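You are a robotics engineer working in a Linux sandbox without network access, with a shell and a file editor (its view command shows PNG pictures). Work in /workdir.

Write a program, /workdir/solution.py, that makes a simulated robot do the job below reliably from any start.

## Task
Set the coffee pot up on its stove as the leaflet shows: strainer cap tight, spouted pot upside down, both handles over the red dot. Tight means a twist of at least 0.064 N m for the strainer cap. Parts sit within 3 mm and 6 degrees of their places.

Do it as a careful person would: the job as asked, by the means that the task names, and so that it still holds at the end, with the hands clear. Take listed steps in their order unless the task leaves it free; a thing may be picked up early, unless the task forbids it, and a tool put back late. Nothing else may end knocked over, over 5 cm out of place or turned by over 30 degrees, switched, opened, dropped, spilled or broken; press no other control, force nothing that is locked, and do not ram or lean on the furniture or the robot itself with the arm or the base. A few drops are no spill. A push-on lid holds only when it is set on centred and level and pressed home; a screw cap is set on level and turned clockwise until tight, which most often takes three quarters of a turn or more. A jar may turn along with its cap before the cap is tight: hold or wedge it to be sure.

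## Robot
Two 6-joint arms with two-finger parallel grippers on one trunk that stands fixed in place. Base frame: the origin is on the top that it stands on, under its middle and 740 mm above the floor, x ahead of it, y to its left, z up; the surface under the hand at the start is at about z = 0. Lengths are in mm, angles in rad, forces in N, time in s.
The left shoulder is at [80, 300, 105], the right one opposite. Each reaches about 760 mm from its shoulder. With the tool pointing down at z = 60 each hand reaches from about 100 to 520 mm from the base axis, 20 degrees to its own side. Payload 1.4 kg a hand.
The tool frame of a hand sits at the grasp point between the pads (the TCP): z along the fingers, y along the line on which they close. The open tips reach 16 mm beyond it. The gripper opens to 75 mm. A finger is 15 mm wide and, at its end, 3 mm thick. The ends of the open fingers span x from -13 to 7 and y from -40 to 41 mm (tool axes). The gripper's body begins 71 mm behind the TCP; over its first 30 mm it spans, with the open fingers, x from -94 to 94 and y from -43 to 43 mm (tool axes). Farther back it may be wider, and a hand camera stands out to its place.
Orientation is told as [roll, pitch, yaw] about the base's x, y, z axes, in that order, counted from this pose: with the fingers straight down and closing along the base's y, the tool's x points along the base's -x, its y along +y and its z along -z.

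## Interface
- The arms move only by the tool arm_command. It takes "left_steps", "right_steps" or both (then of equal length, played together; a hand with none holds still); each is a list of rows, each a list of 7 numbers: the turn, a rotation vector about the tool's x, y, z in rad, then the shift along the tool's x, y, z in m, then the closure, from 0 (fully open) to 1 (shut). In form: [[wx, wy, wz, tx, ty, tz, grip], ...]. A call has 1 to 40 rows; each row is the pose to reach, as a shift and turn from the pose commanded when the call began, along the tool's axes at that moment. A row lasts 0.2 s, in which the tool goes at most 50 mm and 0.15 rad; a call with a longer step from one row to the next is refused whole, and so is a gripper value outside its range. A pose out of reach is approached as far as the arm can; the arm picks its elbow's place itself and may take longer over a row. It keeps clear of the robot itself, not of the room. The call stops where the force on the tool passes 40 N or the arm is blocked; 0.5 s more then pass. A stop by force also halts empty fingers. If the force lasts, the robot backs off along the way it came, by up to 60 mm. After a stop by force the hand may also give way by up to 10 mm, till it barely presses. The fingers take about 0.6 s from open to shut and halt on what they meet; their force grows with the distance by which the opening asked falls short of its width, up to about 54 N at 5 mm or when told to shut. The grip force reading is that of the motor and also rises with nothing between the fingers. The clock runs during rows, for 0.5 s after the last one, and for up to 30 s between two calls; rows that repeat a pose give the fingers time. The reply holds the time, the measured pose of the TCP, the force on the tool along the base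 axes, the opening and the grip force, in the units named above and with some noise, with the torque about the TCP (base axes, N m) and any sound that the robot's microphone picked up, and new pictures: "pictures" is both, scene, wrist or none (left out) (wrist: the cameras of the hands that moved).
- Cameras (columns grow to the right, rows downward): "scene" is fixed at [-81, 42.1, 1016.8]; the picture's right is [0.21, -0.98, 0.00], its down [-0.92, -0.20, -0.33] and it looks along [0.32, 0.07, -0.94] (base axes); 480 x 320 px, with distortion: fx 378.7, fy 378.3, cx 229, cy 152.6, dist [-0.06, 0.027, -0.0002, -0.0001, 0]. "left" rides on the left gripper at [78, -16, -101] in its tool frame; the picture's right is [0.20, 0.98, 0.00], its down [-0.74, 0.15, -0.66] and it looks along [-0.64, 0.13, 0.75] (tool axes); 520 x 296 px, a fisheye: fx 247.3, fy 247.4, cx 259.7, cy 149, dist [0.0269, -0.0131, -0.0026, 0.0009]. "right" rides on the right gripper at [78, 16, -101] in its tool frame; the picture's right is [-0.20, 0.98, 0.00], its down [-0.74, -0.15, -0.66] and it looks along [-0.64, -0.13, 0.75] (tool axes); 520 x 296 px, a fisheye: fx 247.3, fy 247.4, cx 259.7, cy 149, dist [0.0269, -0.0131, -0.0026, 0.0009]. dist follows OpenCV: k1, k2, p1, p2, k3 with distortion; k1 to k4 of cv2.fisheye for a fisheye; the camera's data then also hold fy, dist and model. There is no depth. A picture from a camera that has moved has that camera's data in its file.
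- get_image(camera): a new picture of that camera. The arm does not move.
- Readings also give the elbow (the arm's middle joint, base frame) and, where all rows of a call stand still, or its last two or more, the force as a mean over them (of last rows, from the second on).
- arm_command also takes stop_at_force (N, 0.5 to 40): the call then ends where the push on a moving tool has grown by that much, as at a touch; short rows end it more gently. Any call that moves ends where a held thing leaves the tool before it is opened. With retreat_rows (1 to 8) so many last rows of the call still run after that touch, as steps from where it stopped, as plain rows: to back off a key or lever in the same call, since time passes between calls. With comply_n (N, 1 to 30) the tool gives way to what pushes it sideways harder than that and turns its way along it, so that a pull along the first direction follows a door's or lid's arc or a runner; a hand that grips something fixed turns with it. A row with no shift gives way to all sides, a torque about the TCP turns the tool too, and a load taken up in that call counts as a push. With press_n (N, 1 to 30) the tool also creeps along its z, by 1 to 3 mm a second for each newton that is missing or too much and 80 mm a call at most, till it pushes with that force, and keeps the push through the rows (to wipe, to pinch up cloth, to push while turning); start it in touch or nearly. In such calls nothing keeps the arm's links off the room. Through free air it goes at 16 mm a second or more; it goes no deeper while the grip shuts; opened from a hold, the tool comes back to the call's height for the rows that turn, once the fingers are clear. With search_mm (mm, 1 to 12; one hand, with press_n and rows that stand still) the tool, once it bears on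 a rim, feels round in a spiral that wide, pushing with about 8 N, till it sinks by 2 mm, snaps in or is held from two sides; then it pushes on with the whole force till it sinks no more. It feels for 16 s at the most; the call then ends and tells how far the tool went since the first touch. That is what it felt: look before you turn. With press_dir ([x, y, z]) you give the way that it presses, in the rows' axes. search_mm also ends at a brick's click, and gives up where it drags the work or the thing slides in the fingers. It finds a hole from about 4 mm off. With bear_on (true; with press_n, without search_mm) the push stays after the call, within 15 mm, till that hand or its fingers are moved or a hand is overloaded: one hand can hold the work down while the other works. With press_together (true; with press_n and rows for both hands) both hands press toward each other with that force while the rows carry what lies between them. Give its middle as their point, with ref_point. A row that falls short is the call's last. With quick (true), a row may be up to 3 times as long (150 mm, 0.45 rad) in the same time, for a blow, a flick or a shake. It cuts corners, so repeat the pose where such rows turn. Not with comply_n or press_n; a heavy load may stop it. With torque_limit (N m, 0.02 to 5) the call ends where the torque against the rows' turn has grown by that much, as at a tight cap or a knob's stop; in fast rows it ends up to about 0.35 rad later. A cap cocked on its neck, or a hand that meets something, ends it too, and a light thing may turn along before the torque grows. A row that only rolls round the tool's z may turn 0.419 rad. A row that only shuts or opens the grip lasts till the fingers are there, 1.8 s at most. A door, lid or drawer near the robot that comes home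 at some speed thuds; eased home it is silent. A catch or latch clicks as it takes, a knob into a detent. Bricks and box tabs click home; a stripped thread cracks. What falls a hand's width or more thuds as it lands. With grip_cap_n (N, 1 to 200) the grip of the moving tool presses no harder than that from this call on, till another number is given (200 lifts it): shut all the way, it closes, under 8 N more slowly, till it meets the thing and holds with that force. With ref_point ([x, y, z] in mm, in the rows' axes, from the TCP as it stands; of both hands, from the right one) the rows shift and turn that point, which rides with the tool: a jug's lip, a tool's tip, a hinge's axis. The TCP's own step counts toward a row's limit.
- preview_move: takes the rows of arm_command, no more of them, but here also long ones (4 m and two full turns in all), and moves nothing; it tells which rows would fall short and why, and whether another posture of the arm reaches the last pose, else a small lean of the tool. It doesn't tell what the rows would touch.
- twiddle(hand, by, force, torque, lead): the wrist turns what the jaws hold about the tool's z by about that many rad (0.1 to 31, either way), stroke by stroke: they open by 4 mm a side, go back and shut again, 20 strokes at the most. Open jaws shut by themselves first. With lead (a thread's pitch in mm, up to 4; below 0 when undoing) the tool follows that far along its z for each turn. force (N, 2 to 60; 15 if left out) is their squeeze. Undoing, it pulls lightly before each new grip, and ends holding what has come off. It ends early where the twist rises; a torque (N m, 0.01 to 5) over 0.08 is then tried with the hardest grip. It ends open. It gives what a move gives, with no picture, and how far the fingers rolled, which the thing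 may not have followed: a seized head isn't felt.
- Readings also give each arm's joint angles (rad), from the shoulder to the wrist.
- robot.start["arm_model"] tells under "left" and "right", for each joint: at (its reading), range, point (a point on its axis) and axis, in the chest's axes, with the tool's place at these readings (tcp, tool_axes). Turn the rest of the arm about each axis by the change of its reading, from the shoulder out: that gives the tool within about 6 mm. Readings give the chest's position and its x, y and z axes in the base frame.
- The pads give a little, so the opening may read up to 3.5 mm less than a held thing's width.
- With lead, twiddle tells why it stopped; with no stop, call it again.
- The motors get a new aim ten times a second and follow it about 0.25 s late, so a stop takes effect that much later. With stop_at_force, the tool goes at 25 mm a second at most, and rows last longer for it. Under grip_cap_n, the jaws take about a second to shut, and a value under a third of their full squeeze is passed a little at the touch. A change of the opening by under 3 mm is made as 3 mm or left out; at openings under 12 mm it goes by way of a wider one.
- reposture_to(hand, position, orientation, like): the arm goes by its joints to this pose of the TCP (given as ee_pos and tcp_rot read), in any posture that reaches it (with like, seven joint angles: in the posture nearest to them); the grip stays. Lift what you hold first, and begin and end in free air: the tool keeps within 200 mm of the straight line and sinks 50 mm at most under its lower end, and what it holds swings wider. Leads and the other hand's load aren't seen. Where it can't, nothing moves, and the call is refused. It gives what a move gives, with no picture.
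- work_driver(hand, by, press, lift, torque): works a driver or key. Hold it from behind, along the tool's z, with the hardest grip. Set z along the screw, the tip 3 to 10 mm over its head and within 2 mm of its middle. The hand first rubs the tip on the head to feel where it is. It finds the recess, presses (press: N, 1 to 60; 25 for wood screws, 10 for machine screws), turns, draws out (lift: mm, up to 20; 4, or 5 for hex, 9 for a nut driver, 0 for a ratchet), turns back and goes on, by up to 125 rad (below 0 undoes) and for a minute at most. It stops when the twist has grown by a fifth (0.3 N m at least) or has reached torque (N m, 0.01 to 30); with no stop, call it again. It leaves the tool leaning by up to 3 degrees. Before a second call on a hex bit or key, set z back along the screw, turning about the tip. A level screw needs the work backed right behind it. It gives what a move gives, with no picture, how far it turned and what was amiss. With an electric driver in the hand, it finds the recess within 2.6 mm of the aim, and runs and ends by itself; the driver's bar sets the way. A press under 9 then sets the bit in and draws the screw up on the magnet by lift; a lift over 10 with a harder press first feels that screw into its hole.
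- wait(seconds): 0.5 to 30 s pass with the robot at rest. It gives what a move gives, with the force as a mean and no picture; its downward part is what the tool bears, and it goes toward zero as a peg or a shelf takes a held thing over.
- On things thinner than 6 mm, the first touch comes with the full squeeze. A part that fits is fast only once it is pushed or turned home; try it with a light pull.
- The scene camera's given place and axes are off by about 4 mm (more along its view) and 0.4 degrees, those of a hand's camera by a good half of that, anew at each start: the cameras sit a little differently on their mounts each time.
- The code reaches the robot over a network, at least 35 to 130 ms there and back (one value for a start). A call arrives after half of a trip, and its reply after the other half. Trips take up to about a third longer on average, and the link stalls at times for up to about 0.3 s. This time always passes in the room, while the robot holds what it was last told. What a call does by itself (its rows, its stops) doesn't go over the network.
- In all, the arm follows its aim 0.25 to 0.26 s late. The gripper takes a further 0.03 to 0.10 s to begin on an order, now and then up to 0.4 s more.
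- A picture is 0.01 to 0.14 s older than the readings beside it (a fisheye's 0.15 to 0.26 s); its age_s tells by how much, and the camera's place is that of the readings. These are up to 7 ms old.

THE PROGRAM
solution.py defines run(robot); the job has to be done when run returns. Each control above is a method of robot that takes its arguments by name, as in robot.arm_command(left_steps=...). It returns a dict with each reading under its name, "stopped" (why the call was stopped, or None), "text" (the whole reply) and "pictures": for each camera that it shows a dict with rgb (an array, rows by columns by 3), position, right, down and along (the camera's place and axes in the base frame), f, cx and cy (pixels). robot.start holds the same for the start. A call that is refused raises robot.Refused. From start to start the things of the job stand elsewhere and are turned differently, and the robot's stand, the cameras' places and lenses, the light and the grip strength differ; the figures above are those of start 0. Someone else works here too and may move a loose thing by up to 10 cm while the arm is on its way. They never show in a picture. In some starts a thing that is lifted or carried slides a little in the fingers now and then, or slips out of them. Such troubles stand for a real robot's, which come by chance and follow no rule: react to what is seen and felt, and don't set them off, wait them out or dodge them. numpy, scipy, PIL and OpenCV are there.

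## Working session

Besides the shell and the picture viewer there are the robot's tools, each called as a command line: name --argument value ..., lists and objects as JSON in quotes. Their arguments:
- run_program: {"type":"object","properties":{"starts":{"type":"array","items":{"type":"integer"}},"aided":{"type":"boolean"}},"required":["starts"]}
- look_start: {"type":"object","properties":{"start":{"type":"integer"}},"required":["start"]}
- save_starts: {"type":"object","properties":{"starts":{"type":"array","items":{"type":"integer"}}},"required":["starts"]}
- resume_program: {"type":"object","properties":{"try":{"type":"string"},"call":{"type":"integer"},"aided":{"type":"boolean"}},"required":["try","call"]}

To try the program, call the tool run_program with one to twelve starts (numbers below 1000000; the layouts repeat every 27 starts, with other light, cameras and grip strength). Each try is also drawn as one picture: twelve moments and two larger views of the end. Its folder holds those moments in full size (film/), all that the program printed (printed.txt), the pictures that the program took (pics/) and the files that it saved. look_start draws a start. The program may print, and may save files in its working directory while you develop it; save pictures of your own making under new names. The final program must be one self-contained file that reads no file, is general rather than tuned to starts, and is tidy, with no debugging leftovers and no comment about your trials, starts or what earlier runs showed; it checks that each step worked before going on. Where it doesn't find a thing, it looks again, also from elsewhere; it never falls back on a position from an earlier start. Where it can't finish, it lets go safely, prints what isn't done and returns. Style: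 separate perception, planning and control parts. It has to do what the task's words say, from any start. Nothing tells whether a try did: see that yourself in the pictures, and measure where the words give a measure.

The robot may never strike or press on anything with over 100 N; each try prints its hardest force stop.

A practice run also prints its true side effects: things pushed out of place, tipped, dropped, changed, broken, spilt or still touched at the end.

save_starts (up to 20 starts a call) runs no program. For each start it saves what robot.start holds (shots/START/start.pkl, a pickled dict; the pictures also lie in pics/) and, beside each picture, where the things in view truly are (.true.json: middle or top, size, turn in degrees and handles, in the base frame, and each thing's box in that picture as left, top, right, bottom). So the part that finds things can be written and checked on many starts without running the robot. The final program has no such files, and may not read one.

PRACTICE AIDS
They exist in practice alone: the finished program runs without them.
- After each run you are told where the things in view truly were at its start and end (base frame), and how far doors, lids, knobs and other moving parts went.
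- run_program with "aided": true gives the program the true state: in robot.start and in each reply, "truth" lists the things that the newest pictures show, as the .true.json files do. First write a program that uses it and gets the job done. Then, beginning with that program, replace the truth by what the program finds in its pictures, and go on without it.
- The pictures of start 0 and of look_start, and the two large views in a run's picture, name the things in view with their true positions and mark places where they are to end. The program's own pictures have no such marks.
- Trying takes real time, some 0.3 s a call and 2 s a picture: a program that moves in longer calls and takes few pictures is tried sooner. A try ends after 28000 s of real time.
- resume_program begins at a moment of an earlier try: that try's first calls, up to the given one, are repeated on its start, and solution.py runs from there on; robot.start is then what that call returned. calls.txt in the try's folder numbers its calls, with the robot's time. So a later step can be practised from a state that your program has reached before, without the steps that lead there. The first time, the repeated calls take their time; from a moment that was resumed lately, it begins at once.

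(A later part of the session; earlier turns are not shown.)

```bash
cd /workdir && ls && wc -l src/* && cat build.sh && cat src/1_geometry.py src/2_models.py
```

```text
ba.py
ba0.py
ba5.pkl
build.sh
cstat.py
dev_tail.py
dv.py
e1.py
e2.py
e3.py
e4.py
e5.py
e6.py
fing.py
fitkin.py
kin.py
lg.py
lib.py
pics
pl.sh
plot.py
runs
shots
sm.py
solution.py
src
start0
survey_head.py
t_a.py
t_arm.py
t_b.py
t_det.py
t_err.py
t_k.py
t_lag.py
t_mast.py
t_mount.py
t_plan.py
t_trk.py
t_v.py
v
vis.py
zoom.py
  176 src/1_geometry.py
  223 src/2_models.py
  145 src/3_perception.py
  293 src/4_tracking.py
  179 src/5_eyes.py
  336 src/6_planning.py
  223 src/7_control.py
  472 src/8_job.py
 2047 total
#!/bin/bash
# ./build.sh final | dev [experiment.py]
cd /workdir
if [ "$1" = final ]; then cat src/[0-9]_*.py | grep -v '^ *checkpoint(' > solution.py
else cat src/[0-9]_*.py dev_tail.py $2 > solution.py; fi
python3 -c "import ast;ast.parse(open('solution.py').read())" && wc -l solution.py
"""Sets a flip coffee pot up on its spirit stove.

The order is the leaflet's: burner into the ring, boiler onto the posts, basket into the
boiler, strainer cap screwed tight, spouted pot upside down on top, handles over the dot.

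Parts of the file: geometry, models, perception, planning, control, the job.
Lengths are in mm, angles in rad, forces in N. Poses are 4 x 4 matrices.
"""
import itertools
from collections import namedtuple
from functools import partial
from math import acos, asin, atan2, cos, hypot, pi, radians, sin

import cv2
import numpy as np
from scipy.ndimage import gaussian_filter1d
from scipy.spatial.transform import Rotation


class Trouble(Exception):
    """A step could not be done."""


class Missing(Trouble):
    """A thing is not seen where it should be."""

    def __init__(self, name):
        super().__init__(f"the {name} is not where it was")
        self.name = name


# ======================================================================================
# Geometry
# ======================================================================================

def rot_x(a):
    return np.array([[1, 0, 0], [0, cos(a), -sin(a)], [0, sin(a), cos(a)]])


def rot_y(a):
    return np.array([[cos(a), 0, sin(a)], [0, 1, 0], [-sin(a), 0, cos(a)]])


def rot_z(a):
    return np.array([[cos(a), -sin(a), 0], [sin(a), cos(a), 0], [0, 0, 1]])


def pose(position=(0, 0, 0), rotation=None):
    matrix = np.eye(4)
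    matrix[:3, 3] = position
    if rotation is not None:
        matrix[:3, :3] = rotation
    return matrix


def upright(x=0.0, y=0.0, z=0.0, yaw=0.0):
    return pose((x, y, z), rot_z(yaw))


def raised(matrix, height):
    return pose((0, 0, height)) @ matrix


def inverse(matrix):
    return pose(-matrix[:3, :3].T @ matrix[:3, 3], matrix[:3, :3].T)


def carry(matrix, points):
    return np.asarray(points, float) @ matrix[:3, :3].T + matrix[:3, 3]


def from_twist(twist):
    """The pose of a shift and a rotation vector."""
    return pose(twist[:3], cv2.Rodrigues(np.array(twist[3:], float))[0])


def to_twist(matrix):
    return np.concatenate([matrix[:3, 3], cv2.Rodrigues(matrix[:3, :3].copy())[0].ravel()])


def adjoint(matrix):
    """Takes small twists from a frame to the frame that it is given in."""
    result = np.kron(np.eye(2), matrix[:3, :3])
    result[:3, 3:] = np.cross(matrix[:3, 3], matrix[:3, :3].T).T
    return result


def yaw_of(matrix):
    return atan2(matrix[1, 0] - matrix[0, 1], matrix[0, 0] + matrix[1, 1])


def tilt_of(matrix):
    return acos(min(1.0, matrix[2, 2]))


def wrap(angle):
    return (angle + pi) % (2 * pi) - pi


def norm(vectors):
    return np.linalg.norm(vectors, axis=-1)


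def unit(vectors):
    return vectors / (norm(vectors)[..., None] + 1e-12)


def ring(radius, z, count, x=0.0):
    angles = np.arange(count) * 2 * pi / count
    return np.column_stack([x + radius * np.cos(angles), radius * np.sin(angles), np.full(count, z)])


def lattice(xs, ys, zs):
    return np.array(list(itertools.product(xs, ys, zs)), float)


class Solid:
    """A box, or an upright cylinder, with its middle and half sizes."""

    def __init__(self, frame, half, is_round):
        self.frame, self.half, self.is_round = frame, np.array(half, float), is_round

    def placed(self, frame):
        return Solid(frame @ self.frame, self.half, self.is_round)

    def local(self, points):
        return (points - self.frame[:3, 3]) @ self.frame[:3, :3]

    def hides(self, points, eye, grow):
        """Which points the solid, grown on all sides, hides from the eye."""
        start = self.local(points)
        way = self.local(eye) - start + 1e-9
        half = self.half + grow
        low, high = (-half - start) / way, (half - start) / way
        enter, leave = np.minimum(low, high).max(-1), np.maximum(low, high).min(-1)
        if self.is_round:
            a = (way[:, :2] ** 2).sum(1)
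            b = (way[:, :2] * start[:, :2]).sum(1)
            root = np.sqrt(np.maximum(b * b - a * ((start[:, :2] ** 2).sum(1) - half[0] ** 2), 0))
            enter, leave = np.maximum(enter, (-b - root) / a), np.minimum(leave, (-b + root) / a)
        return (enter < leave) & (leave > 0) & (enter < 1)

    def outline(self):
        """Points along the edges."""
        x, y, z = self.half
        if self.is_round:
            return carry(self.frame, np.vstack([ring(x, h, 12) for h in (-z, 0, z)]))
        return carry(self.frame, lattice((-x, 0, x), (-y, y), (-z, z)))


class SolidSet:
    """Many solids, for quick distances."""

    def __init__(self, solids):
        self.frames = np.array([solid.frame for solid in solids])
        self.halves = np.array([solid.half for solid in solids])
        self.is_round = np.array([solid.is_round for solid in solids])

    def distances(self, points):
        """From each solid (rows) to each point (columns); below zero inside."""
        local = np.abs((points - self.frames[:, None, :3, 3]) @ self.frames[:, :3, :3])
        local[self.is_round, :, 0] = norm(local[self.is_round, :, :2])
        local[self.is_round, :, 1] = 0
        beyond = local - self.halves[:, None]
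        return norm(np.maximum(beyond, 0)) + np.minimum(beyond.max(-1), 0)


def cylinder(radius, bottom, top):
    return Solid(pose((0, 0, (bottom + top) / 2)), (radius, radius, (top - bottom) / 2), True)


def box(low, high):
    low, high = np.array(low, float), np.array(high, float)
    return Solid(pose((low + high) / 2), (high - low) / 2, False)


# ======================================================================================
# Models: the robot
# ======================================================================================

HANDS = ("left", "right")
MIRROR = {"left": -1, "right": 1}
FOOT = {"left": np.array([60.0, 300.0, 0.0]), "right": np.array([60.0, -300.0, 0.0])}
SHOULDER_OUT, SHOULDER_UP, UPPER_ARM, WRIST_DROP = 20.0, 105.0, 264.0, 74.0
FOREARM, ELBOW_CRANK = hypot(245, 60), atan2(60, 245)
WRIST_IN_TOOL = np.array([-44.0, 0.0, -166.3])
MOVING_JOINTS = [0, 1, 3, 4, 5, 6]
JOINT_LOW = np.array([-2.583, -1.535, 0.035, -1.535, 0.035, -2.059])
JOINT_HIGH = np.array([3.019, 2.059, 3.054, 1.535, 3.106, 2.059])
DOWN = np.diag([-1.0, 1.0, -1.0])
FULL_OPENING = 75.0
CAMERA_IN_TOOL = {
    hand: pose((78.2, 16.1 * m, -99.8), rot_z(m * 0.2049) @ rot_y(-0.7163) @ rot_z(pi / 2))
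    for hand, m in MIRROR.items()}

# A finger from its end back: z, the x of its two edges, and its thickness (tool axes).
FINGER_PROFILE = np.array([[15.5, -4, 6.5, 3], [0, -19, 8, 6], [-20, -38, 9, 10],
                           [-40, -62, 10, 19], [-58, -98, 10, 27], [-80, -98, 10, 27]])


def arm_chain(hand, q):
    """The tool's pose, and a point on each joint's axis with the axes."""
    m = MIRROR[hand]
    swing = rot_z(m * q[0])
    out, side, up = swing.T
    shoulder = FOOT[hand] + SHOULDER_OUT * out + SHOULDER_UP * up
    elbow = shoulder + UPPER_ARM * (sin(q[1]) * out + cos(q[1]) * up)
    slope = q[1] + q[2] - ELBOW_CRANK
    knuckle = elbow + FOREARM * (sin(slope) * out + cos(slope) * up)
    pitched = swing @ rot_y(q[1] + q[2] + q[3] - pi)
    wrist = knuckle - WRIST_DROP * pitched[:, 2]
    turned = pitched @ rot_x(-m * (q[4] - pi / 2)) @ rot_z(-m * q[5])
    tool = pose(wrist - turned @ DOWN @ WRIST_IN_TOOL, turned @ DOWN)
    points = np.array([FOOT[hand], shoulder, elbow, knuckle, wrist, wrist])
    axes = np.array([m * up, side, side, side, -m * pitched[:, 0], -m * turned[:, 2]])
    return tool, points, axes


def tool_pose(hand, q):
    return arm_chain(hand, q)[0]


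def jacobian(hand, q):
    tool, points, axes = arm_chain(hand, q)
    return np.vstack([np.cross(axes, tool[:3, 3] - points).T, axes.T])


def joints_for(hand, tool):
    """The joint angles, elbow up, for a pose of the tool; None beyond the arm's length."""
    m = MIRROR[hand]
    x, y, z = carry(tool, WRIST_IN_TOOL) - FOOT[hand]
    swing = atan2(y, x)
    rest = rot_z(-swing) @ tool[:3, :3] @ DOWN
    pitch = atan2(rest[0, 2], rest[2, 2])
    out = hypot(x, y) - SHOULDER_OUT + WRIST_DROP * sin(pitch)
    up = z - SHOULDER_UP + WRIST_DROP * cos(pitch)
    cosine = (out ** 2 + up ** 2 - UPPER_ARM ** 2 - FOREARM ** 2) / (2 * UPPER_ARM * FOREARM)
    if abs(cosine) > 0.985:
        return None
    bend = acos(cosine)
    lift = atan2(out, up) - atan2(FOREARM * sin(bend), UPPER_ARM + FOREARM * cosine)
    elbow = bend + ELBOW_CRANK
    return np.array([m * swing, lift, elbow, pitch + pi - lift - elbow,
                     pi / 2 + m * asin(rest[1, 2]), -m * atan2(rest[1, 0], rest[1, 1])])


def finger_balls(opening):
    """Balls (x, y, z, radius) that fill both fingers, in the tool frame."""
    balls = []
    for z in (14, 10, 5, 0, -6, -12, -20, -29, -40, -55, -70):
        back, front, thick = (np.interp(-z, -FINGER_PROFILE[:, 0], FINGER_PROFILE[:, k])
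                              for k in (1, 2, 3))
        radius = thick / 2
        for x in np.linspace(back + radius, front - radius, 3 if z > -10 else 5):
            balls += [(x, side * (opening / 2 + radius), z, radius) for side in (-1, 1)]
    return np.array(balls)


def palm_balls(hand):
    """Balls round the gripper's body and its camera, in the tool frame."""
    y = CAMERA_IN_TOOL[hand][1, 3]
    return np.array([(x, side, -96, 27) for x in (-12, -45, -78) for side in (-30, 0, 30)]
                    + [(-44, 0, -135, 36), (15, y / 2, -122, 14), (45, y, -122, 14), (84, y, -109, 24)])


def link_balls(points, axes, m):
    """Balls along the upper arm (the first six), the forearm and the wrist."""
    _, shoulder, elbow, knuckle, wrist, _ = points
    crank = elbow + 0.18 * (knuckle - elbow) + 40 * np.cross(unit(knuckle - elbow), axes[1])
    centres = np.vstack([np.linspace(shoulder, elbow, 6), elbow, np.linspace(crank, knuckle, 6),
                         wrist, wrist - m * 55 * axes[4]])
    return np.column_stack([centres, [44] * 6 + [54, 46, 38, 36, 36, 38, 46, 38, 40]])


def arm_balls(hand, q, fingers, tool=None):
    """Balls round a whole arm: 15 for its links, then the hand's."""
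    read_tool, points, axes = arm_chain(hand, q)
    balls = np.vstack([palm_balls(hand), fingers])
    balls[:, :3] = carry(read_tool if tool is None else tool, balls[:, :3])
    return np.vstack([link_balls(points, axes, MIRROR[hand]), balls])


MAST = [cylinder(52, 0, 40), cylinder(36, 0, 130), box((-180, -60, 590), (-90, 60, 730)),
        cylinder(20, 0, 520).placed(pose((0, 0, 100), rot_y(-0.335)))]
ARM_STANDS = [solid.placed(pose(FOOT[hand])) for hand in HANDS
              for solid in (box((-38, -102, 0), (38, 102, 20)), cylinder(50, 0, 110))]


# ======================================================================================
# Models: the things
# ======================================================================================
# A thing's frame lies on its axis at its foot; x points to the handle or to the red dot.

BRIGHTNESS, WARMTH, REDNESS, BLUE = range(4)

# An outline to fit: points with their outward directions and tangents, the picture channel
# it shows in, the sign of the step outward (0 for a dark line), from which side it can be used,
# and how far it seems shifted toward the eye, as the edge of a rounded, mirroring rim does.
Edge = namedtuple("Edge", "points outward tangent channel sign side drift")

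# solids: its shape. edges: for the exact fit. patches: (material, points) for the search.
Thing = namedtuple("Thing", "height has_yaw solids edges patches")


def round_edge(radius, z, channel, sign, side="all", drift=0.0, x=0.0, count=48):
    outward = ring(1, 0, count)
    return Edge(ring(radius, z, count, x), outward, np.cross((0, 0, 1), outward), channel, sign, side, drift)


def straight_edge(start, end, outward, channel, sign, side="all", count=20):
    points = np.linspace(start, end, count + 2)[1:-1]
    return Edge(points, np.tile(outward, (count, 1)), np.tile(unit(points[1] - points[0]), (count, 1)),
                channel, sign, side, 0.0)


def board_edges(z, side):
    corners = [(-55.1, -52, z), (98.2, -52, z), (98.2, 52, z), (-55.1, 52, z)]
    outward = [(0, -1, 0), (1, 0, 0), (0, 1, 0), (-1, 0, 0)]
    return [straight_edge(corners[k], corners[(k + 1) % 4], outward[k], BRIGHTNESS, 1, side)
            for k in range(4)]


def can(handle_z, rims, extra=()):
    """The boiler and the pot: a metal can with a black handle."""
    handle = [straight_edge((47, 0, handle_z), (86, 0, handle_z), (0, 6.7 * side, 0),
                            BRIGHTNESS, 1, "rod", 12) for side in (-1, 1)]
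    return Thing(
        60, True,
        [cylinder(28, 0, 60), cylinder(7, 28, 88).placed(pose((0, 0, handle_z), rot_y(pi / 2))), *extra],
        rims + handle,
        [("metal", np.vstack([ring(21, 60, 10), ring(9, 60, 4)])),
         ("wood", ring(39, 60, 14)[1:]),
         ("black", lattice((52, 62, 72, 82), [0], [handle_z])),
         ("wood", np.vstack([lattice((60, 80), (-17, 17), [handle_z]), (100, 0, handle_z)]))])


THINGS = {
    "stove": Thing(
        67, True,
        [box((-55, -52, 0), (98, 52, 14))]
        + [box((27, -2, 14), (39, 2, 67)).placed(upright(yaw=pi / 4 + k * pi / 2)) for k in range(4)],
        board_edges(14, "far") + board_edges(1.5, "near")
        + [round_edge(27.3, 21.4, BRIGHTNESS, -1, "far"), round_edge(23.85, 21.4, BRIGHTNESS, 1, "near"),
           round_edge(7, 14.5, REDNESS, -1, x=80.7, count=20)],
        [("brown", np.vstack([lattice((-46, 0, 44, 66, 90), (-43, 43), [14]),
                              lattice((-46, 44, 60), (-12, 12), [14])])),
         ("red", ring(2, 14, 3, 80.7)),
         ("wood", np.vstack([lattice((-40, 0, 40, 80), (-68, 68), [7]),
                             lattice((-71, 114), (-30, 30), [7])]))]),
    "burner": Thing(
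        24, False, [cylinder(22, 0, 17), cylinder(17, 0, 24)],
        [round_edge(11.0, 24.3, BLUE, -1, count=32), round_edge(21.85, 0.6, WARMTH, -1, "foot")],
        [("metal", ring(4, 24, 4)), ("brass", ring(18, 21, 10)), ("wood", ring(38, 14, 10))]),
    "boiler": can(44, [round_edge(27.9, 59.3, WARMTH, 1, drift=-0.8, count=64)]),
    "basket": Thing(
        68, False, [cylinder(26, 0, 50), cylinder(28, 49, 53), cylinder(23.5, 50, 68)],
        [round_edge(20.95, 68, BRIGHTNESS, 1, drift=0.2), round_edge(28.15, 52.6, WARMTH, 1, "near"),
         round_edge(24.45, 58.5, BRIGHTNESS, 0, "near"), round_edge(25.4, 0.4, WARMTH, -1, "foot")],
        [("brown", np.vstack([ring(14, 66, 8), ring(5, 66, 3)])), ("thin metal", ring(24.5, 64, 12)),
         ("wood", ring(43, 58, 12))]),
    "cap": Thing(
        13, False, [cylinder(25.4, 0, 12.5)],
        [round_edge(25.2, 11.8, WARMTH, 1, drift=2.5, count=64), round_edge(25.4, 0, WARMTH, -1, "foot"),
         round_edge(3.7, 12.3, BRIGHTNESS, 0, "close", count=12),
         round_edge(11.9, 12.3, BRIGHTNESS, 0, "close", count=32)],
        [("bright metal", ring(21, 13, 10)), ("metal", ring(10, 13, 6)), ("wood", ring(33, 12, 12))]),
    "pot": can(16, [round_edge(27.85, 59.7, WARMTH, 1, drift=1.7, count=64),
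                    round_edge(27.7, -1, WARMTH, -1, "foot")],
               [box((-59, -5, 14), (-28, 5, 56))]),
}

# The leaflet leans back from its foot at y = -96; the wall is behind it.
LEAFLET_FACE = pose((0, -96, 0), rot_x(radians(60)))
LEAFLET_SOLIDS = [box((-212, 0, -12), (212, 308, 0)).placed(LEAFLET_FACE),
                  box((-212, -20, 0), (212, 98, 130)), box((-212, 50, 0), (212, 98, 265))]
WALL = box((-450, 115, 0), (450, 400, 900))
LEAFLET_PATCHES = [
    ("bright metal", carry(LEAFLET_FACE, np.vstack([lattice(range(-190, 200, 38), [12], [0]),
                                                    lattice((-196, 196), (30, 130, 170, 280), [0]),
                                                    lattice((-100, 2, 100), (50, 110, 200), [0])]))),
    ("brown", carry(LEAFLET_FACE, [(-140, 190, 0), (-160, 194, 0), (65, 45, 0), (180, 52, 0),
                                   (125, 50, 0), (175, 90, 0), (125, 92, 0)])),
    ("wood", np.vstack([lattice(range(-200, 201, 50), [-112], [0]), lattice((-232, 232), [-90], [0])]))]

# How a part goes on: what carries it, its seat above that thing's foot, its play there, and the
# heights above the seat at which it first meets that thing and from which it finds its own way.
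# How it is held: its width, the height of the finger ends above its foot, how far behind them its
# axis passes, and the best lean of the hand.
Part = namedtuple("Part", "base seat play entry guided width tip_height depth lean")
PARTS = {
    "burner": Part("stove", 16, 1.2, 51, 4.0, 44, 11.5, 5, 0.38),
    "boiler": Part("stove", 56, 1.2, 11, 2.5, 56, 32, 10, 0.1),
    "basket": Part("boiler", 10, 0.5, 50, 3.0, 48, 57, 5, 0.1),
    "cap": Part("basket", 64.2, 0.3, 4, 2.0, 51, 3.5, 5, 0.0),
    "pot": Part("basket", 53, 0.8, 18, 3.0, 56, 30, 10, 0.1),
}
THREAD_PITCH, THREAD_LENGTH = 3.0, 6.0
```

```bash
cd /workdir && cat src/3_perception.py
```

```text
# ======================================================================================
# Perception: pictures
# ======================================================================================

def ramp(values, start, end):
    return np.clip((values - start) / (end - start), 0, 1)


def sample(image, pixels, outside=0.0):
    pixels = np.asarray(pixels, np.float32)
    rows = pixels.reshape(len(pixels), -1, 2)
    return cv2.remap(image, rows[..., 0], rows[..., 1], cv2.INTER_LINEAR,
                     borderValue=outside).reshape(pixels.shape[:-1])


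class Picture:
    """A picture with its lens, balanced on the colour of the table."""

    def __init__(self, data, usual_wood=None):
        axes = np.array([data["right"], data["down"], data["along"]], float).T
        self.pose = pose(data["position"], Rotation.from_matrix(axes).as_matrix())
        self.focal = np.array([data["f"], data.get("fy", data["f"])])
        self.centre = np.array([data["cx"], data["cy"]])
        self.distortion = np.array(data.get("dist", np.zeros(5)), float)
        self.is_fisheye = data.get("model") == "fisheye"
        rgb = np.asarray(data["rgb"], np.float32) + 4
        self.wood = self.table_colour(rgb, usual_wood)
        self.balanced = rgb / self.wood
        red, green, blue = np.moveaxis(self.balanced * np.float32([165, 135, 95]), -1, 0)
        self.channels = [(red + 2 * green + blue) / 4, red - blue, red - green, blue.copy()]
        self.usable = np.ones(rgb.shape[:2], np.float32)
        if self.is_fisheye:
            rows, columns = np.indices(rgb.shape[:2])
            self.usable[np.hypot(columns - self.centre[0], rows - self.centre[1]) > 250] = 0

    @staticmethod
    def table_colour(rgb, usual):
        red, green, blue = np.moveaxis(rgb, -1, 0)
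        tint, hue = (red - blue) / (red + blue), (green - blue) / np.maximum(red - blue, 1)
        wood = (tint > 0.13) & (tint < 0.45) & (hue > 0.48) & (hue < 0.9) & (green > 70)
        if wood.mean() < 0.05:
            return np.float32([169, 139, 99]) if usual is None else usual
        return np.median(rgb[wood], axis=0)

    def pixels(self, points):
        """Where points, given in the camera's frame, show; far outside where they cannot."""
        x, y, z = np.moveaxis(points, -1, 0)
        k = self.distortion
        if self.is_fisheye:
            radius = np.hypot(x, y) + 1e-9
            angle = np.arctan2(radius, z)
            square = angle ** 2
            scale = angle * (1 + square * (k[0] + square * (k[1] + square * (k[2] + square * k[3])))) / radius
            flat, is_seen = np.stack([x * scale, y * scale], -1), angle < 1.4
        else:
            x, y = x / np.maximum(z, 1), y / np.maximum(z, 1)
            square = x * x + y * y
            scale = 1 + square * (k[0] + square * (k[1] + square * k[4]))
            flat = np.stack([x * scale + 2 * k[2] * x * y + k[3] * (square + 2 * x * x),
                             y * scale + 2 * k[3] * x * y + k[2] * (square + 2 * y * y)], -1)
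            is_seen = square < 2.2
        return np.where(is_seen[..., None], flat * self.focal + self.centre, -999.0)

    def project(self, points):
        return self.pixels(carry(inverse(self.pose), points))

    def mask_hull(self, points, grow=0):
        """Marks the hull of points, given in the camera's frame, as of no use."""
        pixels = self.pixels(points)
        pixels = pixels[pixels[:, 0] > -900]
        if len(pixels) > 2:
            hull = cv2.convexHull(np.round(pixels).astype(np.int32))
            cv2.fillConvexPoly(self.usable, hull, 0)
            if grow:
                cv2.polylines(self.usable, [hull], True, 0, 2 * grow)

    def mask_balls(self, balls):
        for *centre, radius in balls:
            centre = carry(inverse(self.pose), centre)
            if centre[2] > 1.5 * radius:
                self.mask_hull(centre + ring(radius, 0, 10))

    def mask_solids(self, solids):
        for solid in solids:
            self.mask_hull(carry(inverse(self.pose), solid.outline()))

    def mask_fingers(self, tool_in_camera, opening):
        for side, k in itertools.product((-1, 1), range(len(FINGER_PROFILE) - 1)):
            corners = [(x, side * (opening / 2 + y), z) for z, back, front, thick in FINGER_PROFILE[k:k + 2]
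                       for x in (back, front) for y in (0, thick)]
            self.mask_hull(carry(tool_in_camera, corners), grow=4)
        self.mask_hull(carry(tool_in_camera, lattice((-98, 10), range(-70, 71, 20), (-66, -90))))

    def materials(self):
        """For each material, from -1 to 1 how well a pixel agrees with it; 0 where hidden."""
        red, green, blue = np.moveaxis(np.log(cv2.GaussianBlur(self.balanced, (0, 0), 0.5)), -1, 0)
        light, cold = green, blue - red
        reddish = red - green + 0.35 * cold
        metal = ramp(cold, 0.2, 0.4)
        brown = ramp(reddish, 0.02, 0.06) * ramp(light, -0.1, -0.35) * ramp(cold, 0.48, 0.36)
        black = ramp(light, -0.35, -0.75)
        brass = ramp(cold, -0.05, -0.28) * ramp(reddish, 0.1, 0.03)
        chances = {
            "metal": metal, "thin metal": ramp(cold, 0.04, 0.2), "bright metal": metal * ramp(light, -0.55, -0.25),
            "brown": brown, "black": black, "brass": brass, "red": ramp(reddish, 0.12, 0.24),
            "wood": ramp(cold, 0.32, 0.14) * (1 - black) * ramp(reddish, 0.09, 0.05) * (1 - 0.5 * brass)}
        return {name: ((2 * chance - 1) * self.usable).astype(np.float32)
                for name, chance in chances.items()}


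# ======================================================================================
# Perception: finding things by their colours
# ======================================================================================

Find = namedtuple("Find", "score x y yaw")


def find(picture, materials, patches, area, step, turns, strictness=0.5, count=1):
    """The best places on the table, within (x0, y0, x1, y1), for a set of coloured patches."""
    margin = int(max(norm(points[:, :2]).max() for _, points in patches) / step) + 2
    xs, ys = np.arange(area[0], area[2], step), np.arange(area[1], area[3], step)
    grid = np.stack(np.meshgrid(area[0] + step * np.arange(-margin, len(xs) + margin),
                                area[1] + step * np.arange(-margin, len(ys) + margin), [0.0],
                                indexing="ij"), -1)[:, :, 0]
    layers = {(material, z): sample(materials[material], picture.project(grid + (0, 0, z)))
              for material, points in patches for z in set(points[:, 2])}
    best, best_yaw = np.full((len(xs), len(ys)), -1.0), np.zeros((len(xs), len(ys)))
    for yaw in np.arange(turns) * 2 * pi / turns:
        agreements = []
        for material, points in patches:
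            cells = np.round(carry(upright(yaw=yaw), points) / step).astype(int) + margin
            agreements.append(sum(layers[material, z][i:i + len(xs), j:j + len(ys)]
                                  for (i, j, _), z in zip(cells, points[:, 2])) / len(points))
        score = (1 - strictness) * np.mean(agreements, 0) + strictness * np.min(agreements, 0)
        best_yaw[score > best] = yaw
        best = np.maximum(best, score)
    best = cv2.GaussianBlur(best, (0, 0), 0.7)
    finds = []
    for _ in range(count):
        i, j = np.unravel_index(best.argmax(), best.shape)
        finds.append(Find(float(best[i, j]), xs[i], ys[j], best_yaw[i, j]))
        best[np.hypot(*np.meshgrid(xs - xs[i], ys - ys[j], indexing="ij")) < 45] = -1
    return finds
```

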